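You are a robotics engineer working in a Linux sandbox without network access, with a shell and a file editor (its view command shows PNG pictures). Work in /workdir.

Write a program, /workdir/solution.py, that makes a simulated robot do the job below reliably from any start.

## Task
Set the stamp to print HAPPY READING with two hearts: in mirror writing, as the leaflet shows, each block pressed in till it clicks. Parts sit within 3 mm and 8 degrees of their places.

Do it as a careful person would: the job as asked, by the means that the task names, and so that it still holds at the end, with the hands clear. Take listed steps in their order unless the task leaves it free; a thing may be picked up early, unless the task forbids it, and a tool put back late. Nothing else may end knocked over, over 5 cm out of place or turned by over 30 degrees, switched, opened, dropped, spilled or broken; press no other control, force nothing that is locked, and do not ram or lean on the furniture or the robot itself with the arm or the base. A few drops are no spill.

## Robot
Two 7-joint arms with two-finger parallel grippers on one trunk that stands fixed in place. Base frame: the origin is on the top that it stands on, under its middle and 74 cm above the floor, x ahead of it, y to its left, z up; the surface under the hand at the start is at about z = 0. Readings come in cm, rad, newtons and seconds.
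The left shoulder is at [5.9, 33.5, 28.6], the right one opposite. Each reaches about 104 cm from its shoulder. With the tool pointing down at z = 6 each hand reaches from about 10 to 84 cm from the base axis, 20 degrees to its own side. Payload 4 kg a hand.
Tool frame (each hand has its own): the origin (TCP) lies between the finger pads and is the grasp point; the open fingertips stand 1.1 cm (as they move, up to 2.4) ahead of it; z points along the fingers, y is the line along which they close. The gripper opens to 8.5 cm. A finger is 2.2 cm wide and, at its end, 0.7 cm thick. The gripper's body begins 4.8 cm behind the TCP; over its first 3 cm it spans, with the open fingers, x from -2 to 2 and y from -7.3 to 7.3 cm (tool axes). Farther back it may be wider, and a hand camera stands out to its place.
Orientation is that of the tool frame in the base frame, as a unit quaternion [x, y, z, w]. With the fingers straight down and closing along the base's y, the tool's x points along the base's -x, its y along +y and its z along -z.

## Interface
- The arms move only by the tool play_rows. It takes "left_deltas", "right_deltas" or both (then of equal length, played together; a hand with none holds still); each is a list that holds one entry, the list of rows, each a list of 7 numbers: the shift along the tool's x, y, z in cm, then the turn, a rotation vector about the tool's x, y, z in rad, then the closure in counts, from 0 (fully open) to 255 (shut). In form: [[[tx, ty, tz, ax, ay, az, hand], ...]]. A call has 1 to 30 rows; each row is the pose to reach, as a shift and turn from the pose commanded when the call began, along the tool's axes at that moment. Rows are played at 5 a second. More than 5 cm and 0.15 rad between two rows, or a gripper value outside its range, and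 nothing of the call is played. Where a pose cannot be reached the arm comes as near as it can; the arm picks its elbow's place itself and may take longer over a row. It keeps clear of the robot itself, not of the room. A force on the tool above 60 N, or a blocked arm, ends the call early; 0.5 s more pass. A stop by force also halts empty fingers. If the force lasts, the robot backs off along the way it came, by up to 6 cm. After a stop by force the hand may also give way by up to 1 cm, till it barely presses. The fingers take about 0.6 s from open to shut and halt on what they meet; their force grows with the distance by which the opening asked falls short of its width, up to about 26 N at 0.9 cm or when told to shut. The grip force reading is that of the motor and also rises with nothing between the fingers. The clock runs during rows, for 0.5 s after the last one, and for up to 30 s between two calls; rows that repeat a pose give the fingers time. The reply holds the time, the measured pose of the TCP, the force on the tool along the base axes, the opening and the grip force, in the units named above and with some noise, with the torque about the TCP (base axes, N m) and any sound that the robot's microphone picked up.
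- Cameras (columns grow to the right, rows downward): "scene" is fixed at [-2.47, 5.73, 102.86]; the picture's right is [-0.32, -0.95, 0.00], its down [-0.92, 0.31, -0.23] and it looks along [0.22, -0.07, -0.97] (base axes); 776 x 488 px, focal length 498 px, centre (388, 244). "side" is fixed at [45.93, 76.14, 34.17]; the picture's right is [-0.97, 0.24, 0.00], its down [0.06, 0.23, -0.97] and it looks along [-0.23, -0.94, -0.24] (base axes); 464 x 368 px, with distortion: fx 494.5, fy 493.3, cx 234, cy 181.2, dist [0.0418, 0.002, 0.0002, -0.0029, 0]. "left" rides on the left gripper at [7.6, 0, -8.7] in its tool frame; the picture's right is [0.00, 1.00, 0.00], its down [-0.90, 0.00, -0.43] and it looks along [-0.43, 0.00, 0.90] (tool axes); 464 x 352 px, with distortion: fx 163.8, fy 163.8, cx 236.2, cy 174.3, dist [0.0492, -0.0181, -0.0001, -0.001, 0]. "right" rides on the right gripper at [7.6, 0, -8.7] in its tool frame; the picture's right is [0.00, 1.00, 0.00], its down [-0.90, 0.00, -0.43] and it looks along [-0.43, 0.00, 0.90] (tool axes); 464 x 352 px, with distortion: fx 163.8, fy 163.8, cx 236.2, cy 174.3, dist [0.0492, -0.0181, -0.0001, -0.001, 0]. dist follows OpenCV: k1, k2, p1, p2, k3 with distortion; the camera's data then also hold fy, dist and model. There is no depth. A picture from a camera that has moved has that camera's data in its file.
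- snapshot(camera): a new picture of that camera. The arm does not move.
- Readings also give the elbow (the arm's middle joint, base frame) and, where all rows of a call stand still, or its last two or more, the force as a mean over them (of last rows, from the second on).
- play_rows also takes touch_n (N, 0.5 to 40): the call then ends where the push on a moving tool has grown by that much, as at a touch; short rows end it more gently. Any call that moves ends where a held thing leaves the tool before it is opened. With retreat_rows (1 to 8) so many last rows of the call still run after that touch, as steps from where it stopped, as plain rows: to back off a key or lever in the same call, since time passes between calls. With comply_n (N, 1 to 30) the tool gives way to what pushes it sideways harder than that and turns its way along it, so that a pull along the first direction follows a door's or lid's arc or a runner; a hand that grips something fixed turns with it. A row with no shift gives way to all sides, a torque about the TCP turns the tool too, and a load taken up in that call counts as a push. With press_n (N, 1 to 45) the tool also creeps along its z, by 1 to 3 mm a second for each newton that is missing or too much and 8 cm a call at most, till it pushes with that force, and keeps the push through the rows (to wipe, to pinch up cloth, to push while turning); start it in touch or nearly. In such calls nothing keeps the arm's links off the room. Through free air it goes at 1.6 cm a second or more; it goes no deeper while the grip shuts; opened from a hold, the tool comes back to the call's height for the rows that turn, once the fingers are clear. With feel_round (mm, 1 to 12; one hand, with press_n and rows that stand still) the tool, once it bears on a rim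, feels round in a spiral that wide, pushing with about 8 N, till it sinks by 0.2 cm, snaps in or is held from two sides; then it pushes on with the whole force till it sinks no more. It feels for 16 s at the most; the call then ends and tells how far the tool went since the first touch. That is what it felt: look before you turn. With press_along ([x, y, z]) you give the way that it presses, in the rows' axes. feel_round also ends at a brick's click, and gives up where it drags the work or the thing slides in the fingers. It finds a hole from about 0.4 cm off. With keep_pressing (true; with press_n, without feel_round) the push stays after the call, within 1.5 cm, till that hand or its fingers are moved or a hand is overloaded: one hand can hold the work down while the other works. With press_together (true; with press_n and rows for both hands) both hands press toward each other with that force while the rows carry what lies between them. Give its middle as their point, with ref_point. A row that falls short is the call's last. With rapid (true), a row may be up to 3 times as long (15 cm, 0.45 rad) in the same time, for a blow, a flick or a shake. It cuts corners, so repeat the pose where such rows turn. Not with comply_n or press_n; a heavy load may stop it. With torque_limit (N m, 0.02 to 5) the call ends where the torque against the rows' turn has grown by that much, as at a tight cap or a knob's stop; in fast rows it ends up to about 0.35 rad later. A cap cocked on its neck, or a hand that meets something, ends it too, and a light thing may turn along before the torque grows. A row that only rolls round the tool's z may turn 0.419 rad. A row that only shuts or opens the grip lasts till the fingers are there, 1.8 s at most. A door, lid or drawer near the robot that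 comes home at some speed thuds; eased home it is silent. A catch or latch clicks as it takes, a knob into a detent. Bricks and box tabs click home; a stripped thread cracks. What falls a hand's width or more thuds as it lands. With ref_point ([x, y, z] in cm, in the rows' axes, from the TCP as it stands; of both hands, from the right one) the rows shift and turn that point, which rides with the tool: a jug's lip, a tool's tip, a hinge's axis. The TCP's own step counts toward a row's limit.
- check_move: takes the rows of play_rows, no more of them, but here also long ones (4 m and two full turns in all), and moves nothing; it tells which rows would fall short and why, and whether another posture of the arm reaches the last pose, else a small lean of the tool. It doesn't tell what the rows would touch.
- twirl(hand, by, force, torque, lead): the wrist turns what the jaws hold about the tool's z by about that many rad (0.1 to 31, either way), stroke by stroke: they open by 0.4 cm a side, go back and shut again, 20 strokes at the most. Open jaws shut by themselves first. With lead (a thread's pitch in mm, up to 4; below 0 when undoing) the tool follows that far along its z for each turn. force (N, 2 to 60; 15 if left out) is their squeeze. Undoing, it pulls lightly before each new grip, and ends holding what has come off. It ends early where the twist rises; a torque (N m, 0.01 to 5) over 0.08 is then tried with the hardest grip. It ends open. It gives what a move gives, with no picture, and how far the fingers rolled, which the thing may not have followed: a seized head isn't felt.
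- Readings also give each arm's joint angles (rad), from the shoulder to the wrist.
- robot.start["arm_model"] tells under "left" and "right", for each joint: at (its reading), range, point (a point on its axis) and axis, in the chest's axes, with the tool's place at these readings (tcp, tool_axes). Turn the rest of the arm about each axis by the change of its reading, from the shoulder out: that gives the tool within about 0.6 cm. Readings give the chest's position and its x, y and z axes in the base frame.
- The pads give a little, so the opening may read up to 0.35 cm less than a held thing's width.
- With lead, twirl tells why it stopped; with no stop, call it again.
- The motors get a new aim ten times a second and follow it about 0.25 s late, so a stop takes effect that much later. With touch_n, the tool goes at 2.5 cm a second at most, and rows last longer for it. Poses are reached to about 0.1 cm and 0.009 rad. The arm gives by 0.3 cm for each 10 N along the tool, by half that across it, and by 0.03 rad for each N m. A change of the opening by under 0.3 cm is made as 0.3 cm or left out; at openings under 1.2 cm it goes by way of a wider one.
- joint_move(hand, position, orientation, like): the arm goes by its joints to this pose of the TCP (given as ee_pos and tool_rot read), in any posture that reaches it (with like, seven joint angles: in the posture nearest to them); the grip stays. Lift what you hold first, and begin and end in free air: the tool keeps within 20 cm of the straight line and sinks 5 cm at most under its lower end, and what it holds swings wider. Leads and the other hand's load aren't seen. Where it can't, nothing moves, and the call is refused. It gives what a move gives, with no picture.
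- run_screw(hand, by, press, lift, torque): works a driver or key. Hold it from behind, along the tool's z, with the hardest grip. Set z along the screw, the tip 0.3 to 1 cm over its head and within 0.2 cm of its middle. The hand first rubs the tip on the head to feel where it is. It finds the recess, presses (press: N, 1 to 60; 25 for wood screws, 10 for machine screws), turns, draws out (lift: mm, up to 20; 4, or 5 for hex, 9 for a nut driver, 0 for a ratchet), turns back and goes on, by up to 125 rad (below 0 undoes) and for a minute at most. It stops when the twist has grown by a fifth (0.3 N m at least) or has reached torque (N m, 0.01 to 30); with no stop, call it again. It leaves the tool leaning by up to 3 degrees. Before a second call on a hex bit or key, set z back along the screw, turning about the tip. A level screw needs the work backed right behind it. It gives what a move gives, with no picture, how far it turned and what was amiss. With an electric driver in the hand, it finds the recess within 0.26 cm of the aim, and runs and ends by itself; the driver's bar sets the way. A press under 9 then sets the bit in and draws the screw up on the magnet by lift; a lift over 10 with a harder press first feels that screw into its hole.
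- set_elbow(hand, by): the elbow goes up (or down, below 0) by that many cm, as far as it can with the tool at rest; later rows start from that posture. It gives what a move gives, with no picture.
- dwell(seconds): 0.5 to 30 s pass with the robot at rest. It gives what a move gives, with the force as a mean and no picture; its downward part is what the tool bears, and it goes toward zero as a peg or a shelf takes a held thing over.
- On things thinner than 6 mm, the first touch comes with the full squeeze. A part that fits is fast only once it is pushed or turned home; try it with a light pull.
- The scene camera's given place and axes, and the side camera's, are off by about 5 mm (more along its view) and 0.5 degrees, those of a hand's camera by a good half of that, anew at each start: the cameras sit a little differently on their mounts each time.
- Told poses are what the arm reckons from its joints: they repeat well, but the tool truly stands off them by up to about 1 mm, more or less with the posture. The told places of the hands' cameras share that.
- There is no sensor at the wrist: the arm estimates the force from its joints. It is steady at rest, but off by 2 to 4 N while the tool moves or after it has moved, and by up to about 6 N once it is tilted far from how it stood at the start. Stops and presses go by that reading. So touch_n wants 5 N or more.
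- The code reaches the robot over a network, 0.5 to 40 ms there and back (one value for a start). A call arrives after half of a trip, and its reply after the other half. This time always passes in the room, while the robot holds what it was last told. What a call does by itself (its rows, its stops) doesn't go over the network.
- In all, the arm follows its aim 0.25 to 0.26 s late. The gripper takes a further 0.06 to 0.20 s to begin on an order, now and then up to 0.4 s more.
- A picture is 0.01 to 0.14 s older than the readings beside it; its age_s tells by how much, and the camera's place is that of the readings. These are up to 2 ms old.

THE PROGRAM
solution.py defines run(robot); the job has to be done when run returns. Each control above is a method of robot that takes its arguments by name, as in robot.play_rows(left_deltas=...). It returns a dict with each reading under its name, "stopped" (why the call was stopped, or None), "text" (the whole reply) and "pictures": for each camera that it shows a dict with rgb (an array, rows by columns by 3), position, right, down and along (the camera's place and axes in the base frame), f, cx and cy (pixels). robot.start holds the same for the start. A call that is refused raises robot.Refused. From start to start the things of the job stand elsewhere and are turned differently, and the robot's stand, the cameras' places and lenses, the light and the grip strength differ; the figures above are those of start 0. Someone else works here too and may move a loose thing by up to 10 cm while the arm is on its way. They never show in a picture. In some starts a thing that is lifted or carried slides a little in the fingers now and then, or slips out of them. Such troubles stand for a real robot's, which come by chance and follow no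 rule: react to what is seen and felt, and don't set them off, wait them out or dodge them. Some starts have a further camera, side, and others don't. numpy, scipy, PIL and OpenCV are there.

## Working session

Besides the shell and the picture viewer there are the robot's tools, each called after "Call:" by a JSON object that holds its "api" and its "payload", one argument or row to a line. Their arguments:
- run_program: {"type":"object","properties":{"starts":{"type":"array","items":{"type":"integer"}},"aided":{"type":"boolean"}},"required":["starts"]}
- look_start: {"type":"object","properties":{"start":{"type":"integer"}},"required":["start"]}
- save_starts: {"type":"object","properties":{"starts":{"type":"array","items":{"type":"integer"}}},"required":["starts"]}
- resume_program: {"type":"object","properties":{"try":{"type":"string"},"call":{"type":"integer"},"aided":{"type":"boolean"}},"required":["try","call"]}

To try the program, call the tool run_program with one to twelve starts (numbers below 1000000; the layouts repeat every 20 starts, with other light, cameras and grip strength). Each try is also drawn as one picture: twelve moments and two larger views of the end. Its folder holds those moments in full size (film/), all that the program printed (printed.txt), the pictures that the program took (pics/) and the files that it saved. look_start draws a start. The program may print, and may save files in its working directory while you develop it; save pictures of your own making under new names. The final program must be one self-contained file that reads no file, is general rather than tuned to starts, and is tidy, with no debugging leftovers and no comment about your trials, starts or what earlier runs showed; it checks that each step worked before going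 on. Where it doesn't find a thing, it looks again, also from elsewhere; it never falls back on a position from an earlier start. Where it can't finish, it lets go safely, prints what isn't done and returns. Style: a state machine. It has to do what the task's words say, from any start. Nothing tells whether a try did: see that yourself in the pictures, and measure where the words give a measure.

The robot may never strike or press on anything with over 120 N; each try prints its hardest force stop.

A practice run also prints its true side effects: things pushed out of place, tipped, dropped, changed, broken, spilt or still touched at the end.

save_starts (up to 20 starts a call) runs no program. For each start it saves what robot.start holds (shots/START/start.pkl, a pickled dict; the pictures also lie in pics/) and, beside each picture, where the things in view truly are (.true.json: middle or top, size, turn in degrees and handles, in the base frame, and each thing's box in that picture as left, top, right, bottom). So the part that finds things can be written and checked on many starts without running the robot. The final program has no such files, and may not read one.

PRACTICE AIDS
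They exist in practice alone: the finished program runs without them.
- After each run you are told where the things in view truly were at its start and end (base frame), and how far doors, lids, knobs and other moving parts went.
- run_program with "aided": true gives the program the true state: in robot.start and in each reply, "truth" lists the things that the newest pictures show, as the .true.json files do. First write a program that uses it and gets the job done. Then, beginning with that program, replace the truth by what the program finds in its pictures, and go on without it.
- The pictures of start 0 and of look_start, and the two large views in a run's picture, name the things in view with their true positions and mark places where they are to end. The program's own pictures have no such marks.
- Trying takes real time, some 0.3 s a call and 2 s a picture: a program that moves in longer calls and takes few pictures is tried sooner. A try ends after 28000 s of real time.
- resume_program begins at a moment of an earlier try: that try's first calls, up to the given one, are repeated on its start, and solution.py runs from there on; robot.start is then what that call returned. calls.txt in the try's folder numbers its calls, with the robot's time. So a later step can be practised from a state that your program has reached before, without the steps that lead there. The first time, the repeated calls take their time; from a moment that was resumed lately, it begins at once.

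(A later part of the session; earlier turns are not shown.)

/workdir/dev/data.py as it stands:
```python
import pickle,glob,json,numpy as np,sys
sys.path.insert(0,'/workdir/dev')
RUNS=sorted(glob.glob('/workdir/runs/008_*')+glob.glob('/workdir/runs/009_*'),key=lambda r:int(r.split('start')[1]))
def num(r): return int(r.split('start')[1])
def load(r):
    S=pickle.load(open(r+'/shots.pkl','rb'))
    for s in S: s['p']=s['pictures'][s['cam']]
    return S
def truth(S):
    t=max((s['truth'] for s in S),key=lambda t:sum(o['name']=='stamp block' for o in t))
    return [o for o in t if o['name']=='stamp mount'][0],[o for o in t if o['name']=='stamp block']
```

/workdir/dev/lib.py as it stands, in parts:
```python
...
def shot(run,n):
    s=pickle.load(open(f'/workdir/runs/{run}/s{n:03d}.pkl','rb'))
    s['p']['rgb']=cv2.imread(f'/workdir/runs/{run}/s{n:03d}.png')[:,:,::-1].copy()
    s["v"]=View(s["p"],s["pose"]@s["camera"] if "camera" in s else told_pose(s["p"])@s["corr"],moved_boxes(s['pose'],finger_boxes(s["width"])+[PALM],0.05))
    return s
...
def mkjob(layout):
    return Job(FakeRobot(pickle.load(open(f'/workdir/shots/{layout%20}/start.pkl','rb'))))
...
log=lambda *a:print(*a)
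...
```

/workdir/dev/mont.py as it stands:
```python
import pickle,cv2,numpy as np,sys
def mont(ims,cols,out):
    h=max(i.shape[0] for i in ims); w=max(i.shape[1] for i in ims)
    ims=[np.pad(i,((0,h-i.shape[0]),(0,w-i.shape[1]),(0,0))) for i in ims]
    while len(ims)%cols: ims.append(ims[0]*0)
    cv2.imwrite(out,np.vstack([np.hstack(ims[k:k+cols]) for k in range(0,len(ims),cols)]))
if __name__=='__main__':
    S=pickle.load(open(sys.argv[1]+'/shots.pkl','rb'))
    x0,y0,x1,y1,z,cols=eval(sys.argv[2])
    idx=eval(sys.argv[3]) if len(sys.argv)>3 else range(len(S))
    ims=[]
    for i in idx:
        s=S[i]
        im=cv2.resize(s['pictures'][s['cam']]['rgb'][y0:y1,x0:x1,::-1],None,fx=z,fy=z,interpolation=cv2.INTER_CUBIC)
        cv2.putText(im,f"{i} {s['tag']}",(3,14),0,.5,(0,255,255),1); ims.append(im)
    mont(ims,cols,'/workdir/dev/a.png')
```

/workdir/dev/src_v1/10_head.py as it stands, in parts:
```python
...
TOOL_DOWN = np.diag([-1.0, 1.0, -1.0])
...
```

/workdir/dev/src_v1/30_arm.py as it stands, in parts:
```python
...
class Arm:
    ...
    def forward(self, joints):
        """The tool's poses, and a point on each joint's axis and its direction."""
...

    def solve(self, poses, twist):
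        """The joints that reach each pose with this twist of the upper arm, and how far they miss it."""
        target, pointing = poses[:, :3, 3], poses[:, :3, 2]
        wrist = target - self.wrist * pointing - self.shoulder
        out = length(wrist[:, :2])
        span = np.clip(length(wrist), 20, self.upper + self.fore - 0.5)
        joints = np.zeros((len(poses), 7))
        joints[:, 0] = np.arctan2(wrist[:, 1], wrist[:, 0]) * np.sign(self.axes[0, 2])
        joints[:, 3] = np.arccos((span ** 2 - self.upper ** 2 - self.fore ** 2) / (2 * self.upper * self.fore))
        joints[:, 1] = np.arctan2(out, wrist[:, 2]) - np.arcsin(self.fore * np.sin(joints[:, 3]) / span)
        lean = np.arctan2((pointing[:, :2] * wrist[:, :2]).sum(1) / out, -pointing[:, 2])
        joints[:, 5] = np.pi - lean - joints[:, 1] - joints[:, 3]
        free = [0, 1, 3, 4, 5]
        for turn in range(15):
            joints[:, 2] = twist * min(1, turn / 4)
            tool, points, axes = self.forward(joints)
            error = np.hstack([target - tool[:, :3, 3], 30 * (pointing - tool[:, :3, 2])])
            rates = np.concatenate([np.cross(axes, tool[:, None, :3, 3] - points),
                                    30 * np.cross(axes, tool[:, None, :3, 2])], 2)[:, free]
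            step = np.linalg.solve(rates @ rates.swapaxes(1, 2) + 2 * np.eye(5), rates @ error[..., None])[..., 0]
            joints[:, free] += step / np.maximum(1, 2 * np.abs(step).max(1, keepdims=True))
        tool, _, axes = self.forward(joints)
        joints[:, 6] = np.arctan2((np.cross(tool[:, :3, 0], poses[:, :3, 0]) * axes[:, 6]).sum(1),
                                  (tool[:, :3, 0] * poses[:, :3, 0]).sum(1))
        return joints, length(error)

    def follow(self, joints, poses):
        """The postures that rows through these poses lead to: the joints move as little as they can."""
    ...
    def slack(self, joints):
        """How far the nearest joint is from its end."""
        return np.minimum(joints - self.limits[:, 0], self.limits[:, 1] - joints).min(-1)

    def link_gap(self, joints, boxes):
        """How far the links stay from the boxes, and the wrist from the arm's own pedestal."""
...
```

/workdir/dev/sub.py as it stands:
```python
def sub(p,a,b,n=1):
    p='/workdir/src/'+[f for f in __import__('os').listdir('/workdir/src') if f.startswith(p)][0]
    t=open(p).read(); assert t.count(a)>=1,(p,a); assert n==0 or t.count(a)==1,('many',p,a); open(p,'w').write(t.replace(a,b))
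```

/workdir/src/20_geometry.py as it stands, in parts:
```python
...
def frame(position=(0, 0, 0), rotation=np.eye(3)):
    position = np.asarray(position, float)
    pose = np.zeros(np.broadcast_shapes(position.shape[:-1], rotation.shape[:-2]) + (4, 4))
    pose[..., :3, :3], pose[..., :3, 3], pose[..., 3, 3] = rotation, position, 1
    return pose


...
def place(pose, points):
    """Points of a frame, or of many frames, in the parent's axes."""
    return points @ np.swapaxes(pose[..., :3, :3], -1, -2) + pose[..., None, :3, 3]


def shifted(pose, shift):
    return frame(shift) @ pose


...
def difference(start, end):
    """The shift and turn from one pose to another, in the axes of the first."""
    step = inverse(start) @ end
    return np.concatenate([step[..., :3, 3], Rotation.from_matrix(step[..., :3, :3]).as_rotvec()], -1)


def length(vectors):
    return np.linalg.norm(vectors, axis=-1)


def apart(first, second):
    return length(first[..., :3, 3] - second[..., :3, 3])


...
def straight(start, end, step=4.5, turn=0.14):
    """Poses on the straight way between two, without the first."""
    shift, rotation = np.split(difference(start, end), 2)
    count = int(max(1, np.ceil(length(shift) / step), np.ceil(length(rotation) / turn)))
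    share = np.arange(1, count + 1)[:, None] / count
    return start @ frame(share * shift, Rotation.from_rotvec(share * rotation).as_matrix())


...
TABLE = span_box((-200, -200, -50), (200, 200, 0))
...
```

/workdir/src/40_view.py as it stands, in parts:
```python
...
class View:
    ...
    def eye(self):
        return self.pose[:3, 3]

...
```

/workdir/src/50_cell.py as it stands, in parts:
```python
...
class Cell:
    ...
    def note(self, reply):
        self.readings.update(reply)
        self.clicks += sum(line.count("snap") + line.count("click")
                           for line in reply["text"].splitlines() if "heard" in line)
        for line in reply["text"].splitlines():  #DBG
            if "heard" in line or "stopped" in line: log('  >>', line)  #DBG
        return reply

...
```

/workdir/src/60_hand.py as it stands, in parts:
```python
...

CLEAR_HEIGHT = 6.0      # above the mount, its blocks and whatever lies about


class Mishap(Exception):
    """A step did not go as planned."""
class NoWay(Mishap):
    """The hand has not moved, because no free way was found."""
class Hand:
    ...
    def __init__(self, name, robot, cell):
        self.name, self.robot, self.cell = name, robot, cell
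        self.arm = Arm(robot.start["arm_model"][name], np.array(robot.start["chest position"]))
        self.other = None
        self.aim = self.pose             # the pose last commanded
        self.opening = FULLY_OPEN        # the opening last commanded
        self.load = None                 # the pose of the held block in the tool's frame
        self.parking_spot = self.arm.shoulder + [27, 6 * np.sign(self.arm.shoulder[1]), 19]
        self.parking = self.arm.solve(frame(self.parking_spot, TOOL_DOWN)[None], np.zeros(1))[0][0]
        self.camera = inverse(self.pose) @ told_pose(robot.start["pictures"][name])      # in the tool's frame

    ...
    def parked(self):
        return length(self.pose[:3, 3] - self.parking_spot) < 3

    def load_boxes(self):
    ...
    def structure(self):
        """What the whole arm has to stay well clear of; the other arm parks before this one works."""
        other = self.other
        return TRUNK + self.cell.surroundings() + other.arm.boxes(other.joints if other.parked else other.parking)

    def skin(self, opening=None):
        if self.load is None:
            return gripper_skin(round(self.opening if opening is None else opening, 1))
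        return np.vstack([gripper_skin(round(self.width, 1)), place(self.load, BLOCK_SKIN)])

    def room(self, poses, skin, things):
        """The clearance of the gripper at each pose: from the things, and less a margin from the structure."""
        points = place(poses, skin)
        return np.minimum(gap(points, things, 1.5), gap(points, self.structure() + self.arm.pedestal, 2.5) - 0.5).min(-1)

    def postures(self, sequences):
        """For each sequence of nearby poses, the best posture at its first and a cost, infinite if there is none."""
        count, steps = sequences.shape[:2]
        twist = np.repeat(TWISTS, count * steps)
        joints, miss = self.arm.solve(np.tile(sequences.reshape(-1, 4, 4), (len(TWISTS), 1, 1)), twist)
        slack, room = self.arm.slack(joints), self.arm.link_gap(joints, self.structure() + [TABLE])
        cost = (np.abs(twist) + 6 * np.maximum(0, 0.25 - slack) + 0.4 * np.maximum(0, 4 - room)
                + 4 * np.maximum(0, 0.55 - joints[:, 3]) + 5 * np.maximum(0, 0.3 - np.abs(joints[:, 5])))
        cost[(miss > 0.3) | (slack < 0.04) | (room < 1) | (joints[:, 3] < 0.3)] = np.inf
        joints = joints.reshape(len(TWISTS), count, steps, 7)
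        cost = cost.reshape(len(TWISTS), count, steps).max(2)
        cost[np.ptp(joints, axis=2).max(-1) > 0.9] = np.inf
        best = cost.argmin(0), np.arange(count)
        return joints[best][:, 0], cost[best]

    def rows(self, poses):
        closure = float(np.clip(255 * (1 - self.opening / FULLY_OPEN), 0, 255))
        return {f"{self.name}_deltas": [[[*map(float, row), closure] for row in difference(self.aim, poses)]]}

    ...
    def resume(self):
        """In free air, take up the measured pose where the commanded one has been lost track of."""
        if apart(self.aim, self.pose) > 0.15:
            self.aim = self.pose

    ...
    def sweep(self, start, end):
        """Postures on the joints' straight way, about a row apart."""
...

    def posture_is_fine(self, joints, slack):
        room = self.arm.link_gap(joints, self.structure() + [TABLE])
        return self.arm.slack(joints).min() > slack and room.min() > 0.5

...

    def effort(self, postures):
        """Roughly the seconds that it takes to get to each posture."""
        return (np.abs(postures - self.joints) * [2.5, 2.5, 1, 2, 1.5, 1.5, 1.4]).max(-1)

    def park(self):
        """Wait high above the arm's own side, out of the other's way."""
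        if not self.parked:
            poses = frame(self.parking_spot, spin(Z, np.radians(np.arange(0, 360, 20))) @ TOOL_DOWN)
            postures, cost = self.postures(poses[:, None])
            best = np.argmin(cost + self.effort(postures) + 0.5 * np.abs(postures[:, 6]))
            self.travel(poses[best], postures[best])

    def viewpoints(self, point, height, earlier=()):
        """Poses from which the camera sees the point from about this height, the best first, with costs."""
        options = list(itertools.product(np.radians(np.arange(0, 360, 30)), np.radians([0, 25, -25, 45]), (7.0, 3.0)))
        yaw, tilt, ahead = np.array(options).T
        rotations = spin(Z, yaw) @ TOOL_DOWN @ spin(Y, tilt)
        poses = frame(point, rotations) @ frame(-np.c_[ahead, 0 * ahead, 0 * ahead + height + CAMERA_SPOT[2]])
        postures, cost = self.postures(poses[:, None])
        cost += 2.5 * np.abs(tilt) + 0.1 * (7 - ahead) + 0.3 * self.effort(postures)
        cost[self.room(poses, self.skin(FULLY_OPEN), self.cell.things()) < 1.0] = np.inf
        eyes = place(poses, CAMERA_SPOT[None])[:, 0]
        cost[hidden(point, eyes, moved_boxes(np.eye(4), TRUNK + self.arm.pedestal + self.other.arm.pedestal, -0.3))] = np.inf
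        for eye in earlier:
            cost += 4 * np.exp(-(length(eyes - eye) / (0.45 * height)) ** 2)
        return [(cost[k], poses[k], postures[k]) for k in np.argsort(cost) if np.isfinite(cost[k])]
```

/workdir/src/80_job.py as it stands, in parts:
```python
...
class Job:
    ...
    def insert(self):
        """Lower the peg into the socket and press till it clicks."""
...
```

```bash
cd /workdir && cat src/40_view* src/42_faces* src/43_mount* src/44_wood*
```

```text
# ---------------------------------------------------------------- pictures

def lookup(image, pixels):
    """The image's values at these pixels."""
    count = pixels.size // 2
    table = np.zeros((count // 512 + 1, 512, 2), np.float32)
    table.reshape(-1, 2)[:count] = pixels.reshape(-1, 2)
    values = cv2.remap(image, table, None, cv2.INTER_LINEAR, borderMode=cv2.BORDER_REPLICATE)
    return values.reshape((-1,) + image.shape[2:])[:count].reshape(pixels.shape[:-1] + image.shape[2:])


def grid(*axes):
    return np.stack(np.meshgrid(*axes, indexing="ij"), -1)


def steps(reach, step):
    return np.arange(-round(reach / step), round(reach / step) + 1) * step


PLAN_STEP = 0.25
PLAN = grid(np.arange(0, 65, PLAN_STEP), np.arange(-70, 70, PLAN_STEP), [0])[:, :, 0]


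def told_pose(picture):
    return frame(picture["position"], np.array([picture[axis] for axis in ("right", "down", "along")]).T)


class View:
    """A picture without distortion, its camera's pose, and the boxes that block its sight."""

    def __init__(self, picture, pose, blinds):
        self.pose, self.blinds = pose, list(blinds)
        self.lens = np.array([[picture["f"], 0, picture["cx"]],
                              [0, picture.get("fy", picture["f"]), picture["cy"]], [0, 0, 1]])
        self.size = np.array(picture["rgb"].shape[1::-1])
        self.source = cv2.initUndistortRectifyMap(self.lens, np.array(picture.get("dist", np.zeros(5))), None,
                                                  self.lens, tuple(self.size), cv2.CV_32FC2)[0]
        self.rgb = cv2.remap(np.float32(picture["rgb"]), self.source, None, cv2.INTER_LANCZOS4,
                             borderMode=cv2.BORDER_REPLICATE).clip(0, 255)
        self.log, self.green = np.log(self.rgb + 6), self.rgb[..., 1].copy()

    @property
    def eye(self):
        return self.pose[:3, 3]

    def pixels(self, points, pose=None):
        pose = self.pose if pose is None else pose
        seen = (points - pose[:3, 3]) @ (pose[:3, :3] @ self.lens.T)
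        return seen[..., :2] / np.maximum(seen[..., 2:], 1e-3)

    def rays(self, pixels):
        """The directions of sight through these pixels."""
        rays = np.insert(pixels, 2, 1, -1) @ (self.pose[:3, :3] @ np.linalg.inv(self.lens)).T
        return rays / length(rays)[..., None]

    def at_height(self, point, height):
        """Where the line of sight through the point is at this height."""
        return self.eye + (point - self.eye) * ((height - self.eye[2]) / (point[..., 2:] - self.eye[2]))

    def shows(self, points, boxes=()):
        pixels = self.pixels(points)
        within = [((where > 2) & (where < self.size - 3)).all(-1) for where in (pixels, lookup(self.source, pixels))]
        return within[0] & within[1] & ~hidden(self.eye, points, self.blinds + list(boxes))

    def sample(self, image, points):
        return lookup(image, self.pixels(points))


def ramp(values, zero, one):
    return np.clip((values - zero) / (one - zero), 0, 1)


def plan_view(view, match, height, boxes=()):
    """A map of the work top at this height: 1 where the pixels match, -1 where not, 0 where unseen."""
    points = PLAN + height * Z
    near = ramp(length(points - view.eye) / (view.eye[2] - height), 2.2, 1.4)
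    return np.float32((2 * view.sample(np.float32(match), points) - 1) * near * view.shows(points, boxes))


def find_rectangle(plan, size, height, yaws):
    """How well a level rectangle can cover the matching part of a map, up to 1, and its pose there."""
    offsets = grid(*[steps(length(size[:2]) / 2 + 2, PLAN_STEP)] * 2)
    fits = []
    for yaw in yaws:
        out = (np.abs(offsets @ spin(Z, yaw)[:2, :2]) - size[:2] / 2).max(-1)
        kernel = np.float32(2 * ramp(out, PLAN_STEP / 2, -PLAN_STEP / 2) - ramp(out, 2.5, 1.5))
        cover = cv2.filter2D(plan, -1, kernel, borderType=cv2.BORDER_CONSTANT) / np.abs(kernel).sum()
        fits.append((cover.max(), level(*PLAN.reshape(-1, 3)[cover.argmax(), :2], height, yaw)))
    return max(fits, key=lambda fit: fit[0])


# ---------------------------------------------------------------- the blocks' faces

BOWL = [(56, -73), (56, 74), (-12, 75), (-44, 61), (-57, 32), (-44, 3), (-16, -11), (56, -12)]
LOBE = [(0, -49), (62, 10), (70, 35), (58, 56), (35, 61), (15, 48), (0, 30)]
GLYPHS = {      # the mirrored strokes, in tenths of a mm
    "*": [LOBE + [(-x, y) for x, y in LOBE[::-1]]],
    "A": [[(-56, -73), (0, 72), (56, -73)], [(-38, -29), (38, -29)]],
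    "D": [[(56, -74), (56, 74), (10, 74), (-29, 59), (-53, 22), (-53, -22), (-29, -59), (10, -74), (56, -74)]],
    "E": [[(-45, 74), (56, 74), (56, -74), (-45, -74)], [(-24, 0), (56, 0)]],
    "G": [[(-39, 60), (-7, 75), (26, 65), (51, 33), (56, -9), (40, -49), (9, -71), (-24, -67), (-51, -41),
           (-52, -8), (-9, -8)]],
    "H": [[(-57, 73), (-57, -73)], [(57, 73), (57, -73)], [(-57, 0), (57, 0)]],
    "I": [[(-26, 74), (26, 74)], [(-26, -74), (26, -74)], [(0, 74), (0, -74)]],
    "N": [[(-57, 73), (-56, -72), (56, 72), (57, -73)]],
    "P": [BOWL],
    "R": [BOWL, [(-2, -11), (-56, -72)]],
    "Y": [[(-56, 73), (0, 0), (56, 73)], [(0, 0), (0, -73)]],
}
REVERSIBLE = "HIN"      # these look the same after half a turn
GLYPH_HEIGHT = 1.19
GLYPH = GLYPH_HEIGHT * Z[None]
FACE = grid(steps(0.9, 0.1), steps(1.0, 0.1), [GLYPH_HEIGHT]).reshape(-1, 3)
GROUND_STEP = 1 / 6
DISC = np.array([cell for cell in itertools.product(range(-6, 7), repeat=2) if length(cell) < 6.2])
DISC_YAWS = np.radians(np.arange(0, 360, 10))

Reading = namedtuple("Reading", "match label pose")


def draw_glyph(label):
    canvas = np.zeros((301, 301), np.uint8)
    strokes = [np.int32(stroke) + 150 for stroke in GLYPHS[label]]
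    cv2.polylines(canvas, strokes, False, 255, 27)
    if label == "*":
        cv2.fillPoly(canvas, strokes, 255)
    return cv2.GaussianBlur(np.float32(canvas) / 255, (0, 0), 7)


def standardised(values):
    values = values - values.mean(-1, keepdims=True)
    return values / (length(values)[..., None] + 1e-6)


DRAWINGS = {label: draw_glyph(label) for label in GLYPHS}
INK = {label: lookup(drawing, FACE[:, :2] * 100 + 150) for label, drawing in DRAWINGS.items()}
DISC_PATTERNS = np.vstack([standardised(-lookup(drawing, DISC @ spin(Z, DISC_YAWS)[:, :2, :2] * GROUND_STEP * 100 + 150))
                           for drawing in DRAWINGS.values()])


def refine(misfit, pose, spread, rounds=5):
    """The pose with the least misfit, its shifts and turns each likely within the spread."""
    free = np.flatnonzero(spread)
    probes = 0.04 * np.vstack([np.zeros(6), np.eye(6)[free], -np.eye(6)[free]])
    trust, change = 1 / np.array(spread, float)[free] ** 2, np.zeros(6)
    for _ in range(rounds):
        values = misfit(nudged(pose, change + probes))
        rates = np.subtract(*np.split(values[1:], 2)) / 0.08
        change[free] -= np.linalg.solve(rates @ rates.T + np.diag(trust), rates @ values[0] + trust * change[free])
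    return nudged(pose, change)


def ink_by_darkness(view, label):
    return -view.green


def ink_by_colour(view, label):
    """Noisier than darkness, but not misled by shadows."""
    return view.log @ np.float32([1, -1, 0] if label == "*" else [-0.5, -0.5, 1])


def fit_face(views, guess, label, spread, ink=ink_by_darkness):
    """Fit the glyph to the pictures; the match is the worst of them, 1 at best."""
    parts, images = [view.shows(place(guess, FACE)) for view in views], [ink(view, label) for view in views]
    if min(part.mean() for part in parts) < 0.7:
        return Reading(0.0, label, guess)

    def misfits(poses):
        return [standardised(view.sample(image, place(poses, FACE[part]))) - standardised(INK[label][part])
                for view, image, part in zip(views, images, parts)]

    pose = refine(lambda poses: 40 * np.hstack(misfits(poses)), guess, spread)
    match = 1 - max(length(misfit) for misfit in misfits(pose)) ** 2 / 2
    return Reading(match * has_face_colours(views[-1], pose, label, parts[-1]), label, pose)


def match_face(views, guess, label, spread):
    """Fit a glyph that is known, whatever shadows lie on it."""
    reading = fit_face(views, guess, label, spread)
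    if reading.match > 0.92:
        return reading
    return max(reading, fit_face(views, guess, label, spread, ink_by_colour), key=lambda fit: fit.match)


def has_face_colours(view, pose, label, part):
    colours, share = view.sample(view.log, place(pose, FACE[part])), INK[label][part]
    plate, ink = colours[share < 0.2], colours[share > 0.7]
    warmth = plate[:, 0] - plate[:, 2]
    red, green, blue = np.median(ink, 0) - np.median(plate, 0)
    if not -0.3 < np.median(warmth) < 0.55 or np.ptp(np.percentile(warmth, [15, 85])) > 0.45:
        return False
    return green < -0.5 and red > green + 0.5 if label == "*" else green < -0.25 and red < min(green, blue) + 0.15


def ground_below(view, height):
    """A fine level grid over what the camera sees sharply enough."""
    reach = min(30, 1.4 * (view.eye[2] - height))
    return view.eye * [1, 1, 0] + grid(*[steps(reach, GROUND_STEP)] * 2, [height])[:, :, 0]


def peaks(image, least):
    """The places of the peaks in an image of the ground, the highest first."""
    places = np.argwhere((image >= cv2.dilate(image, np.ones((15, 15)))) & (image > least))
    return places[np.argsort(-image[tuple(places.T)])]


def find_faces(view, ground, searched):
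    """The glyphs that face up at about the ground's height, within its searched part."""
    green = view.sample(view.green, ground)
    closed = cv2.morphologyEx(green, cv2.MORPH_CLOSE, cv2.getStructuringElement(cv2.MORPH_ELLIPSE, (11, 11)))
    places = np.argwhere(searched & (cv2.blur(1 - green / (closed + 1), (9, 9)) > 0.08))
    padded = np.pad(green, 6, "edge")

    def matches(places):
        patches = padded[places[:, :1] + DISC[:, 0] + 6, places[:, 1:] + DISC[:, 1] + 6]
        return (standardised(patches) @ DISC_PATTERNS.T).reshape(len(places), len(GLYPHS), len(DISC_YAWS))

    best = np.zeros_like(green)
    for part in np.array_split(places, len(places) // 5000 + 1):
        best[tuple(part.T)] = matches(part).max((1, 2))
    readings = []
    for peak in peaks(best, 0.65):
        nearby = np.clip(peak + grid(*[np.arange(-2, 3)] * 2).reshape(-1, 2), 0, len(green) - 1)
        scores, fits = matches(nearby).swapaxes(0, 1), []
        for label, score in zip(GLYPHS, scores):
            if score.max() > scores.max() - 0.12:
                spot, turn = np.unravel_index(score.argmax(), score.shape)
                guess = level(*ground[tuple(nearby[spot])] - GLYPH_HEIGHT * Z, DISC_YAWS[turn])
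                fits.append(fit_face([view], guess, label, [0.3, 0.3, 0, 0, 0, 0.2]))
        readings.append(max(fits, key=lambda fit: fit.match))
    return [reading for reading in readings if reading.match > 0.8]


# ---------------------------------------------------------------- the mount

Edges = namedtuple("Edges", "points normals")
Marks = namedtuple("Marks", "points pixels normals weights")    # points of the mount, and where a picture shows them


def outline(middle, size, spacing):
    """Points along the sides of a level rectangle, clear of its corners, with their normals."""
    points, normals = [], []
    for (axis, across), side in itertools.product(((0, 1), (1, 0)), (1, -1)):
        for along in steps(size[across] / 2 - 0.3 - spacing / 2, spacing):
            normals.append(side * np.eye(3)[axis])
            points.append(middle + normals[-1] * size[axis] / 2 + np.eye(3)[across] * along)
    return np.array([points, normals])


MOUNT_EDGES = Edges(*np.hstack([outline(0, MOUNT, 0.4)]
                               + [outline(socket, SOCKET, 0.3) * [[[1]], [[-1]]] for socket in SOCKETS]))


def edge_marks(view, mount, reach, boxes):
    """Where the picture shows the sockets and the silhouette of a mount that lies near this pose."""
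    offsets, (points, normals) = steps(reach, 0.03), MOUNT_EDGES
    outer = (np.abs(points) > MOUNT / 2 - 0.01).any(1)
    wall_shows = outer & (((place(inverse(mount), view.eye[None]) - points) * normals).sum(1) > 0)
    points = points - wall_shows[:, None] * MOUNT[2] * Z
    shown = view.shows(place(mount, points + normals * np.r_[-0.2, 0.2][:, None, None]), boxes).all(0)
    points, normals, trust = points[shown], normals[shown], np.where(wall_shows[shown], 0.25, 1)
    lines = place(mount, points[:, None] + normals[:, None] * offsets[:, None])
    across = 0.1 * normals[:, None] @ mount[:3, :3].T
    contrast = length(view.sample(view.rgb, lines + across) - view.sample(view.rgb, lines - across))
    peak = (contrast * (1 - 0.5 * (offsets / reach) ** 2)).argmax(1)
    strength = contrast[np.arange(len(peak)), peak]
    weights = np.maximum(contrast - 0.6 * strength[:, None], 1e-9) * (np.abs(offsets - offsets[peak, None]) < 0.2)
    found = place(mount, points + normals * (weights @ offsets / weights.sum(1))[:, None])
    pixels = view.pixels(found)
    along = view.pixels(found + 0.1 * np.cross(Z, normals) @ mount[:3, :3].T) - pixels
    return Marks(points, pixels, along[:, ::-1] * [1, -1] / length(along)[:, None],
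                 trust * (strength > 0.12 * length(view.sample(view.rgb, found))))


def glyph_marks(view, mount, slots, boxes):
    """Where the picture shows the glyphs that are set in these sockets; each counts as several marks."""
    for slot in slots:
        seat = mount @ SEATS[slot]
        sight = view.eye - seat[:3, 3]
        if view.shows(place(seat, FACE), boxes).all() and length(sight) < min(24, 1.5 * sight[2]):
            reading = match_face([view], seat, TEXT[slot], [0.2, 0.2, 0, 0, 0, 0.05])
            yield from 3 * [Marks(place(SEATS[slot], GLYPH), view.pixels(place(reading.pose, GLYPH)), normal[None],
                                  [reading.match > 0.8]) for normal in np.eye(2)]


def mark_misses(view, marks, mount, camera=None):
    """By how many pixels each mark is off its place, times its weight; one that was not found has none."""
    return ((view.pixels(place(mount, marks.points), camera) - marks.pixels) * marks.normals).sum(1) * marks.weights


def robust_fit(misses, spread, start=0.0):
    """The changes, each likely within its spread, that leave the least misses in pixels."""
    spread = np.array(spread)
    return least_squares(lambda change: np.r_[np.arcsinh(misses(change) / 0.25), 2 * change / spread],
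                         start + 0 * spread, x_scale=np.minimum(spread, 0.1), ftol=1e-4).x


def fit_mount(view, guess, slots, boxes, doubt):
    """The mount's pose by its edges and by the glyphs in these sockets, and the marks for them."""
    spread, change = doubt * np.array([0.4, 0.4, 0.08, 0.003, 0.003, 0.05]), np.zeros(6)
    for reach in (0.45, 0.3, 0.3):
        mount = nudged(guess, change)
        parts = [edge_marks(view, mount, reach, [*boxes, *seated_boxes(mount, slots, 0.1)]),
                 *glyph_marks(view, mount, slots, boxes)]
        marks = Marks(*map(np.concatenate, zip(*parts)))
        change = robust_fit(lambda change: mark_misses(view, marks, nudged(guess, change)), spread, change)
    return nudged(guess, change), marks


def bears_out(view, marks, mount, moved):
    """Whether the marks agree with this pose. The sockets repeat, so a moved mount must show an end or glyphs."""
    agreeing = (marks.weights > 0) & (np.abs(mark_misses(view, marks, mount)) < 0.7)
    x, _, z = marks.points.T
    telling = [x > MOUNT[0] / 2 - 0.01, x < 0.01 - MOUNT[0] / 2, z > 0]
    verdicts = [agreeing[part].mean() > 0.4 for part in telling if part.sum() > 10]
    return agreeing.sum() > max(45, 0.65 * len(agreeing)) and all(verdicts) and len(verdicts) >= moved


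def calibrate(views, marks, mount):
    """The camera's correction and the mount's pose that explain several views of the mount together."""
    def misses(change):
        pose, correction = nudged(mount, change[:6]), nudged(np.eye(4), change[6:])
        return np.concatenate([mark_misses(view, found, pose, view.pose @ correction)[found.weights > 0]
                               for view, found in zip(views, marks)])

    change = robust_fit(misses, [5, 5, 0.08, 0.003, 0.003, 1, 0.4, 0.4, 0.7, 0.006, 0.006, 0.006])
    return nudged(np.eye(4), change[6:]), nudged(mount, change[:6]), np.median(np.abs(misses(change)))


def search_mount(view, guess, boxes):
    """The pose near the guess at which the mount's edges show the most contrast."""
    changes = grid(steps(1.5, 0.25), steps(1.5, 0.25), [0], [0], [0], steps(0.09, 0.03)).reshape(-1, 6)
    poses = nudged(guess, changes)
    points, normals = (part[view.shows(place(guess, MOUNT_EDGES.points), boxes)][::2] for part in MOUNT_EDGES)
    top, void = (view.sample(view.log[..., 0], place(poses, points + side * normals)) for side in (-0.2, 0.2))
    return poses[np.clip(top - void, -0.3, 0.3).sum(1).argmax()]


# ---------------------------------------------------------------- the blocks' wooden bodies

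WOOD = [span_box((-1.05, -1.15, -0.45), (1.05, 1.15, 0.85)), BLOCK_BOXES[1]]
PLATE = span_box((-1.03, -1.13, 0.85), (1.03, 1.13, 1.1))
RESTS = np.array([np.eye(3), spin(X, np.pi), spin(X, np.pi / 2), spin(Y, np.pi / 2), spin(X, 1.1), spin(Y, 1.05)])
WINDOW = np.array([cell for cell in grid(*[steps(2.8, 0.13)] * 2, [0]).reshape(-1, 3) if length(cell) < 2.8])


def resting(rotations, spot):
    """Blocks turned like this that rest on the level of the spot, their middles above it."""
    lowest = (BLOCK_CORNERS @ rotations.swapaxes(-1, -2))[..., 2].min(-1)
    return frame(spot - lowest[..., None] * Z, rotations)


def wood_tone(view, points, on_mount):
    """A measure in which the blocks' wood stands out from the table and the mat, or from the mount."""
    red, green, blue = np.moveaxis(view.sample(view.log, points), -1, 0)
    return 2 * green - 1.4 * red if on_mount else np.maximum(red - blue, 0.1)


def find_wood(view, ground, searched, on_mount=False):
    """Points of the ground through which the camera sees a patch of wood as large as a block."""
    def opened(image, size):
        return cv2.morphologyEx(image, cv2.MORPH_OPEN, cv2.getStructuringElement(cv2.MORPH_ELLIPSE, (size, size)))

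    tone = cv2.blur(wood_tone(view, ground, on_mount), (3, 3))
    wood = opened(np.float32(ramp(tone - opened(tone, 31), 0.1, 0.3) * searched), 7)
    return ground[tuple(peaks(cv2.GaussianBlur(wood, (0, 0), 4), 0.3).T)]


def cover(poses, box, eye, rays):
    """How much of each line of sight this part of a block covers, for many poses."""
    poses = poses @ box.pose
    origin, rays = (eye - poses[..., None, :3, 3]) @ poses[..., :3, :3], rays @ poses[..., :3, :3]
    x, y, z = box.half
    widths = np.abs(rays) @ [[0, z, y], [z, 0, x], [y, x, 0]]
    outside = ((np.abs(np.cross(origin, rays)) - widths) / np.sqrt(1.0001 - rays ** 2)).max(-1)
    return ramp(outside, 0.14, -0.14)


class Silhouette:
    """The wood that one picture shows around a point."""

    def __init__(self, view, point, boxes, on_mount):
        facing = Rotation.align_vectors([view.eye - point], [Z])[0].as_matrix()
        points, radius = point + WINDOW @ facing.T, length(WINDOW)
        tone, shown = wood_tone(view, points, on_mount), view.shows(points + 3 * (points - view.eye) / length(point - view.eye), boxes)
        ground, wood = np.median(tone[radius > 2]), np.percentile(tone[radius < 1.3], 70)
        contrast = max(wood - ground, 0.2)
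        self.wood = ramp(tone, ground + 0.2 * contrast, ground + 0.8 * contrast)[shown]
        self.eye, self.points = view.eye, points[shown]
        self.rays = (self.points - view.eye) / length(self.points - view.eye)[:, None]

    def expected(self, poses):
        wood = np.maximum(*(cover(poses, box, self.eye, self.rays) for box in WOOD))
        face_first = ((self.eye - poses[..., :3, 3]) * poses[..., :3, 2]).sum(-1) > 0.85
        return wood * (1 - face_first[..., None] * cover(poses, PLATE, self.eye, self.rays))

    def centred(self, poses):
        """The poses, shifted on the level so that their wood is centred on the wood seen."""
        seen, expected = (share @ self.points / (share.sum(-1, keepdims=True) + 1e-6)
                          for share in (self.wood, self.expected(poses)))
        sight = self.rays.mean(0)
        return shifted(poses, seen - expected - (seen - expected)[:, 2:] * sight / sight[2])


def fit_body(views, spot, boxes=(), on_mount=False):
    """The pose of a block that rests near the spot, by its silhouettes."""
    silhouettes = [Silhouette(view, spot + 1.2 * Z, boxes, on_mount) for view in views]
    amount = sum((silhouette.wood ** 2).sum() for silhouette in silhouettes) + 1e-6

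    def misfit(poses):
        return np.concatenate([each.expected(poses) - each.wood for each in silhouettes], -1)

    def reading(pose):
        return Reading(1 - length(misfit(pose)) ** 2 / amount, None, pose)

    fits = []
    for rest in RESTS:
        poses = silhouettes[0].centred(resting(spin(Z, np.radians(np.arange(0, 360, 18))) @ rest, spot))
        fits.append(reading(refine(misfit, poses[length(misfit(poses)).argmin()], [1, 1, 0, 0, 0, 1], 4)))
    best = max(fits, key=lambda fit: fit.match)
    if best.match < 0.9 and len(views) > 1:
        leaning = [reading(refine(misfit, fit.pose, [1, 1, 0.5, 0.5, 0.5, 1], 8)) for fit in fits]
        best = max([best] + leaning, key=lambda fit: fit.match + 0.04 * (fit is best))
    return best
```

```bash
cd /workdir && ls runs/012_start1 | head -100 | tr '\n' ' '; grep -n "MISHAP" runs/012_start1/log.txt | head -20; grep -n "joint_move" runs/012_start1/calls.txt | tail -8 | cut -c1-400
```

```text
calls.txt film film.png log.txt pics printed.txt s000.pkl s000.png s001.pkl s001.png s002.pkl s002.png s003.pkl s003.png s004.pkl s004.png s005.pkl s005.png s006.pkl s006.png s007.pkl s007.png s008.pkl s008.png s009.pkl s009.png s010.pkl s010.png s011.pkl s011.png s012.pkl s012.png s013.pkl s013.png s014.pkl s014.png s015.pkl s015.png s016.pkl s016.png s017.pkl s017.png s018.pkl s018.png s019.pkl s019.png s020.pkl s020.png s021.pkl s021.png s022.pkl s022.png s023.pkl s023.png s024.pkl s024.png s025.pkl s025.png s026.pkl s026.png s027.pkl s027.png s028.pkl s028.png s029.pkl s029.png s030.pkl s030.png s031.pkl s031.png s032.pkl s032.png s033.pkl s033.png s034.pkl s034.png s035.pkl s035.png s036.pkl s036.png s037.pkl s037.png s038.pkl s038.png s039.pkl s039.png s040.pkl s040.png s041.pkl s041.png s042.pkl s042.png s043.pkl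 s043.png s044.pkl s044.png s045.pkl s045.png s046.pkl s046.png 19:  48.0 MISHAP no hand can look there
319: 380.3 MISHAP the left arm was stopped: stopped (left hand): the held thing left the tool; the commanded pose is now the measured one
340: 405.4 MISHAP the left arm cannot swing there: it found no way there; nothing moved
345: 406.3 MISHAP the left arm cannot swing there: it found no way there; nothing moved
350: 407.1 MISHAP the left arm cannot swing there: it found no way there; nothing moved
355: 408.0 MISHAP the left arm cannot swing there: it found no way there; nothing moved
360: 408.9 MISHAP the left arm cannot swing there: it found no way there; nothing moved
365: 409.7 MISHAP the left arm cannot swing there: it found no way there; nothing moved
370: 410.6 MISHAP the left arm cannot swing there: it found no way there; nothing moved
375: 411.5 MISHAP the left arm cannot swing there: it found no way there; nothing moved
380: 412.4 MISHAP the left arm cannot swing there: it found no way there; nothing moved
385: 413.3 MISHAP the left arm cannot swing there: it found no way there; nothing moved
390: 414.1 MISHAP the left arm cannot swing there: it found no way there; nothing moved
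395: 415.1 MISHAP the left arm cannot swing there: it found no way there; nothing moved
400: 415.9 MISHAP the left arm cannot swing there: it found no way there; nothing moved
405: 416.8 MISHAP the left arm cannot swing there: it found no way there; nothing moved
410: 417.7 MISHAP the left arm cannot swing there: it found no way there; nothing moved
415: 418.6 MISHAP the left arm cannot swing there: it found no way there; nothing moved
420: 419.5 MISHAP the left arm cannot swing there: it found no way there; nothing moved
425: 420.4 MISHAP the left arm cannot swing there: it found no way there; nothing moved
2:2 6.2 s joint_move
14:14 37.6 s joint_move
24:24 60.1 s joint_move
197:197 284.9 s joint_move
212:212 315.6 s joint_move
252:252 380.3 s joint_move
```

```bash
cd /workdir && sed -n 305,345p runs/012_start1/log.txt; cat > /tmp/t.py <<'E'
exec(open('/workdir/dev/lib.py').read())
import os
n=max(int(f[1:4]) for f in os.listdir('runs/012_start1') if f.startswith('s') and f.endswith('.pkl'))
print(n)
for k in range(n-4,n+1):
    s=shot('012_start1',k); print(k,s['cam'],s['pose'][:3,3],s['pose'][:3,2],s['joints'])
E
python3 /tmp/t.py
```

```text
 354.3   shot 55
 356.7   shot 56
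 356.7   body 0.94 tilt 90 [40.    0.41  1.85]
 356.7   block None 0.94 [40.    0.41  1.85]
 356.7 decide left 7
 356.7   plan left cost 16.4 stage angle 60 open 4.2
 356.7 approach left 7
 365.9   shot 57
 365.9   near 0.93 [ 0.   -0.    0.01] [ 0.  0. -0.] z 1.85
 365.9 grasp left 7
 370.1   width 2.28 off [ 0.01 -0.03  0.02 -0.    0.   -0.  ]
 370.8 carry left 7
 370.8 put_down left 7
 380.3   >> stopped (left hand): the held thing left the tool; the commanded pose is now the measured one
 380.3 MISHAP the left arm was stopped: stopped (left hand): the held thing left the tool; the commanded pose is now the measured one
 380.3 recover left 7
 380.3 choose left 7
 380.3 search left 7
 382.5   shot 58
 382.5   search [37.  14.5  1.8] 7 GINEAD?
 382.5 choose left 7
 382.5 inspect left 7
 386.6   shot 59
 389.5   shot 60
 389.5   body 0.93 tilt 90 [37.54 13.61  1.85]
 389.5   block None 0.93 [37.54 13.61  1.85]
 389.5 decide left 7
 389.5   plan left cost 15.8 stage angle 45 open 4.2
 389.5 approach left 7
 398.3   shot 61
 398.3   near 0.79 [ 0.16 -0.07  0.19] [-0.19 -0.18  1.42] z 1.69
 398.3 grasp left 7
 403.1   width 2.31 off [-0.02  0.03 -0.    0.    0.    0.  ]
 403.8 carry left 7
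 403.8 put_down left 7
 405.4 MISHAP the left arm cannot swing there: it found no way there; nothing moved
 405.4 recover left 7
 405.4 choose left 7
 405.4 carry left 7
 405.4 put_down left 7
 406.3 MISHAP the left arm cannot swing there: it found no way there; nothing moved
61
57 left [38.24 -2.82  7.88] [ 0.242  0.432 -0.869] {'left': array([ 0.696,  1.026, -0.792,  1.431,  0.995,  1.504,  0.344]), 'right': array([-0.082, -0.072,  0.124,  1.386,  0.012,  1.824, -0.841])}
58 left [47.79 20.64 11.79] [-0.371 -0.206 -0.905] {'left': array([ 0.093,  0.757, -0.028,  1.478, -0.243,  1.276,  2.618]), 'right': array([-0.082, -0.072,  0.124,  1.386,  0.012,  1.824, -0.841])}
59 left [44.28 13.25  8.41] [-0.006  0.002 -1.   ] {'left': array([ 0.442,  0.588, -0.045,  1.868,  0.038,  0.693,  2.637]), 'right': array([-0.082, -0.072,  0.124,  1.386,  0.012,  1.824, -0.841])}
60 left [37.54 13.58  9.08] [ 0.362  0.212 -0.908] {'left': array([1.405, 0.559, 0.682, 2.236, 0.23 , 0.363, 1.587]), 'right': array([-0.082, -0.072,  0.124,  1.386,  0.012,  1.824, -0.841])}
61 left [40.69 17.47  6.97] [-0.45  -0.544 -0.708] {'left': array([ 0.487,  1.042,  0.862,  1.742, -1.04 ,  1.66 , -0.024]), 'right': array([-0.082, -0.072,  0.122,  1.386,  0.012,  1.824, -0.843])}
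```

```bash
cd /workdir && cp -r src dev/src_v2 && cat > /tmp/e.py <<'E'
import sys,re; sys.path.insert(0,'/workdir/dev')
from sub import sub
sub('60','''        self.parking_spot = self.arm.shoulder + [27, 6 * np.sign(self.arm.shoulder[1]), 19]
        self.parking = self.arm.solve(frame(self.parking_spot, TOOL_DOWN)[None], np.zeros(1))[0][0]
''','''        self.goal = self.pose            # of the latest travel
        self.failed_goals = []           # those at or on the way to which something went wrong
        self.parking = PARKING + 0.2 * np.sign(self.arm.axes[0, 2] * self.arm.shoulder[1]) * np.eye(7)[0]
''')
sub('60','''CLEAR_HEIGHT = 6.0      # above the mount, its blocks and whatever lies about
''','''CLEAR_HEIGHT = 6.0      # above the mount, its blocks and whatever lies about
PARKING = np.array([0, -0.5, 0, 1.5, 0, 0.9, 0])
HOVERING = np.array([0, 0.15, 0, 1.9, 0, 1.1, 0])
''')
sub('60','''        return length(self.pose[:3, 3] - self.parking_spot) < 3
''','''        return apart(self.pose, self.arm.pose(self.parking)) < 3
''')
sub('60','''        cost[np.ptp(joints, axis=2).max(-1) > 0.9] = np.inf
''','''        cost[np.ptp(joints, axis=2).max(-1) > 0.9] = np.inf
        for failed in self.failed_goals:
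            cost += 4 * ((apart(sequences, failed) < 2) & (np.abs(sequences - failed)[..., :3, :3].max((2, 3)) < 0.15)).any(1)
''')
s=open('/workdir/src/60_hand.py').read()
a=s.index('    def posture_is_fine'); b=s.index('    def effort')
new='''    def exits(self, pose, joints, skin, free):
        """Ever higher poses to which the hand gets from this one, upward or back along its fingers, with the postures."""
        lowest = place(pose, skin)[:, 2].min()
        for rise in np.unique(np.maximum(0, CLEAR_HEIGHT + np.array([0, 4, 10, 18]) - lowest)):
            for away in (Z, pose[:3, 2] / min(pose[2, 2], -0.4)):
                climb = straight(pose, shifted(pose, rise * away), 2.0)
                postures = self.arm.follow(joints, climb)
                if free(climb, postures):
                    yield climb[-1], postures[-1]
                    break

    def ways(self, goal, posture, skin, free):
        """Ways to try, the shortest first: the poses above either end, and the postures to pass."""
        starts, ends = list(self.exits(self.aim, self.joints, skin, free)), list(self.exits(goal, posture, skin, free))
        pairs = sorted(itertools.product(starts, ends), key=lambda pair: pair[0][0][2, 3] + pair[1][0][2, 3])
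        for shares, via in itertools.product(([], [0.5], [0, 1]), (HOVERING, PARKING)):
            for (first, start), (last, end) in pairs if shares or via is HOVERING else ():
                between = [via + (start + share * (end - start)) * [1, 0, 0, 0, 0, 0, 1] for share in shares]
                yield first, last, [start, *between, end]

    def route(self, goal, posture, skin, then):
        """The moves that lead through free air to the goal: arrays of poses for rows, or postures for the joints."""
        things, bounds, ends = self.cell.things(), self.structure() + [TABLE], np.array([self.joints, posture])
        least_room = min(0.7, self.room(np.array([self.aim, goal]), skin, things).min() - 0.1)
        least_gap = min(0.5, self.arm.link_gap(ends, bounds).min() - 0.3)
        least_slack = min(0.08, self.arm.slack(ends).min() - 0.03)

        def free(poses, postures):
            return (self.arm.slack(postures).min() > least_slack and self.arm.link_gap(postures, bounds).min() > least_gap
                    and self.room(poses, skin, things).min() > least_room)

        by_joints = None
        for first, last, stations in self.ways(goal, posture, skin, free):
            joints = np.vstack([stations[:1]] + [self.sweep(*pair)[1:] for pair in zip(stations, stations[1:])])
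            swung = self.arm.forward(joints)[0]
            lowest = place(swung, skin)[..., 2].min(1)
            even = np.linspace(lowest[0], lowest[-1], len(lowest)) if len(stations) == 2 else np.maximum(lowest, CLEAR_HEIGHT)
            corners = np.concatenate([[self.aim, first], shifted(swung, Z * (even - lowest)[:, None])[1:-1], [last, goal]])
            way = np.concatenate([straight(start, end, 4.8, 0.148) for start, end in zip(corners, corners[1:])
                                  if np.abs(difference(start, end)).max() > 1e-6] + [[goal]])
            foreseen = self.arm.follow(self.joints, np.concatenate([way, np.reshape(then, (-1, 4, 4))]))
            as_planned = self.load is not None or np.abs(foreseen[len(way) - 1] - posture)[1:6].max() < 0.9
            if as_planned and np.abs(np.diff(foreseen, axis=0)).max(initial=0) < 0.5 and free(way, foreseen):
                return [np.concatenate([way, [goal]])]
            if by_joints is None and lowest.min() > CLEAR_HEIGHT - 0.7 and free(swung, joints):
                by_joints = [straight(self.aim, first), *stations[1:], np.concatenate([straight(last, goal), [goal]])]
                if self.load is None:
                    break
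        if by_joints is None:
            raise NoWay(f"the {self.name} hand has no free way")
        return by_joints

    def travel(self, goal, posture, opening=None, then=()):
        """Go to the goal through free air, in a posture that also suits the poses to follow."""
        self.resume()
        self.goal = goal
        moves = self.route(goal, posture, self.skin(opening), then)
        self.opening = self.opening if opening is None else opening
        for move in moves:
            (self.swing if move.ndim == 1 else self.play)(move)

    def swing(self, posture):
        """Go to a posture by the joints, in short hops; one that is refused is made by rows."""
        hops = int(np.abs((posture - self.joints) * [1, 1, 1, 1, 1, 1, 0.4]).max() / 0.8) + 1
        for joints in np.linspace(self.joints, posture, hops + 1)[1:]:
            pose = self.arm.pose(joints)
            try:
                reply = self.cell.note(self.robot.joint_move(
                    hand=self.name, position=pose[:3, 3].tolist(), like=joints.tolist(),
                    orientation=Rotation.from_matrix(pose[:3, :3]).as_quat().tolist()))
            except self.robot.Refused:
                log('  hop refused', self.joints, joints)  #DBG
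                self.move(*self.arm.forward(self.sweep(self.joints, joints))[0][1:])
                continue
            self.aim = self.pose if reply["stopped"] else pose
            if reply["stopped"]:
                raise Mishap(f"the {self.name} arm was stopped: {reply['stopped']}")

'''
s=s[:a]+new+s[b:]
a=s.index('    def park(self)'); b=s.index('    def viewpoints')
s=s[:a]+'''    def park(self):
        """Wait folded up on the arm's own side, out of the other's way."""
        if not self.parked:
            posture = np.append(self.parking[:6], np.clip(self.joints[6], -1.5, 1.5))
            self.travel(self.arm.pose(posture), posture)

'''+s[b:]
open('/workdir/src/60_hand.py','w').write(s)
sub('30','''    def solve(self, poses, twist):''','''    def pose(self, joints):
        return self.forward(joints[None])[0][0]

    def solve(self, poses, twist):''')
E
python3 /tmp/e.py; cat dev/data.py; python3 - <<'E'
exec(open('/workdir/dev/lib.py').read())
j=mkjob(0)
for h in j.hands:
    for q in (h.parking,HOVERING):
        t,p,a=h.arm.forward(q[None]); print(h.name,t[0][:3,3],t[0][:3,2],p[0][3],p[0][5])
import json
print(json.dumps(json.load(open('/workdir/shots/0/pics/000_scene.true.json')))[:1500])
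print([k for k in j.robot.start])
E
```

```text
import pickle,glob,json,numpy as np,sys
sys.path.insert(0,'/workdir/dev')
RUNS=sorted(glob.glob('/workdir/runs/008_*')+glob.glob('/workdir/runs/009_*'),key=lambda r:int(r.split('start')[1]))
def num(r): return int(r.split('start')[1])
def load(r):
    S=pickle.load(open(r+'/shots.pkl','rb'))
    for s in S: s['p']=s['pictures'][s['cam']]
    return S
def truth(S):
    t=max((s['truth'] for s in S),key=lambda t:sum(o['name']=='stamp block' for o in t))
    return [o for o in t if o['name']=='stamp mount'][0],[o for o in t if o['name']=='stamp block']
left [40.882 39.952 72.471] [ 0.927  0.188 -0.323] [-13.875  29.527  65.497] [12.175 34.141 82.475]
left [39.919 32.884 24.734] [-0.008  0.    -1.   ] [12.291 33.545 70.177] [40.178 32.892 55.683]
right [ 40.89  -39.919  72.474] [ 0.927 -0.188 -0.323] [-13.876 -29.505  65.502] [ 12.181 -34.125  82.48 ]
right [ 39.922 -32.852  24.73 ] [-0.009  0.    -1.   ] [ 12.292 -33.522  70.18 ] [ 40.183 -32.875  55.679]
{"time_s": 0.0, "things": [{"name": "stamp mount", "centre": [29.5, -5.5, 2.1], "size": [18.4, 10.4, 2.6], "yaw": -90.0, "tilt": 0, "foot_top_z": [0.8, 3.4], "box": [332, 160, 431, 234]}, {"name": "stamp block", "centre": [43.3, -13.9, 2.1], "size": [2.1, 2.3, 2.5], "yaw": 131.0, "tilt": 0, "foot_top_z": [0.8, 3.3], "box": [390, 121, 404, 136]}, {"name": "stamp block", "centre": [39.0, -9.7, 2.1], "size": [2.1, 2.3, 2.5], "yaw": 79.0, "tilt": 0, "foot_top_z": [0.8, 3.3], "box": [380, 145, 391, 158]}, {"name": "stamp block", "centre": [18.6, 26.2, 2.1], "size": [2.1, 2.3, 2.5], "yaw": -44.0, "tilt": 0, "foot_top_z": [0.8, 3.3], "box": [242, 287, 258, 301]}, {"name": "stamp block", "centre": [37.9, 15.7, 2.1], "size": [2.1, 2.3, 2.5], "yaw": 1.0, "tilt": 0, "foot_top_z": [0.8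, 3.3], "box": [267, 185, 281, 199]}, {"name": "stamp block", "centre": [18.3, -18.9, 2.1], "size": [2.1, 2.3, 2.5], "yaw": 101.0, "tilt": 0, "foot_top_z": [0.8, 3.3], "box": [452, 218, 467, 233]}, {"name": "stamp block", "centre": [30.7, 13.2, 2.1], "size": [2.1, 2.3, 2.5], "yaw": -12.0, "tilt": 0, "foot_top_z": [0.8, 3.3], "box": [288, 213, 301, 225]}, {"name": "stamp block", "centre": [28.3, 23.9, 2.1], "size": [2.1, 2.3, 2.5], "yaw": -72.0, "tilt": 0, "foot_top_z": [0.8, 3.3], "box": [240, 238, 256, 254]}, {"name": "stamp block", "centre": [7.9, -13.5, 1.3], "size": [2.1, 2.3, 2.5], "yaw": -81.0, "tilt": 0, "foot_top_z": [0.0, 2.5], "box": [445, 274, 460, 289]}, {"name": "stamp block", "centre": [14.3, 
['stopped', 'text', 'clock', 'left_ee_pos', 'left_tool_rot', 'left_ft_force', 'left_ft_torque', 'left_width', 'left_finger_force', 'left_joint angles', 'left_elbow', 'right_ee_pos', 'right_tool_rot', 'right_ft_force', 'right_ft_torque', 'right_width', 'right_finger_force', 'right_joint angles', 'right_elbow', 'chest position', 'chest axes', 'pictures', 'arm_model']
```

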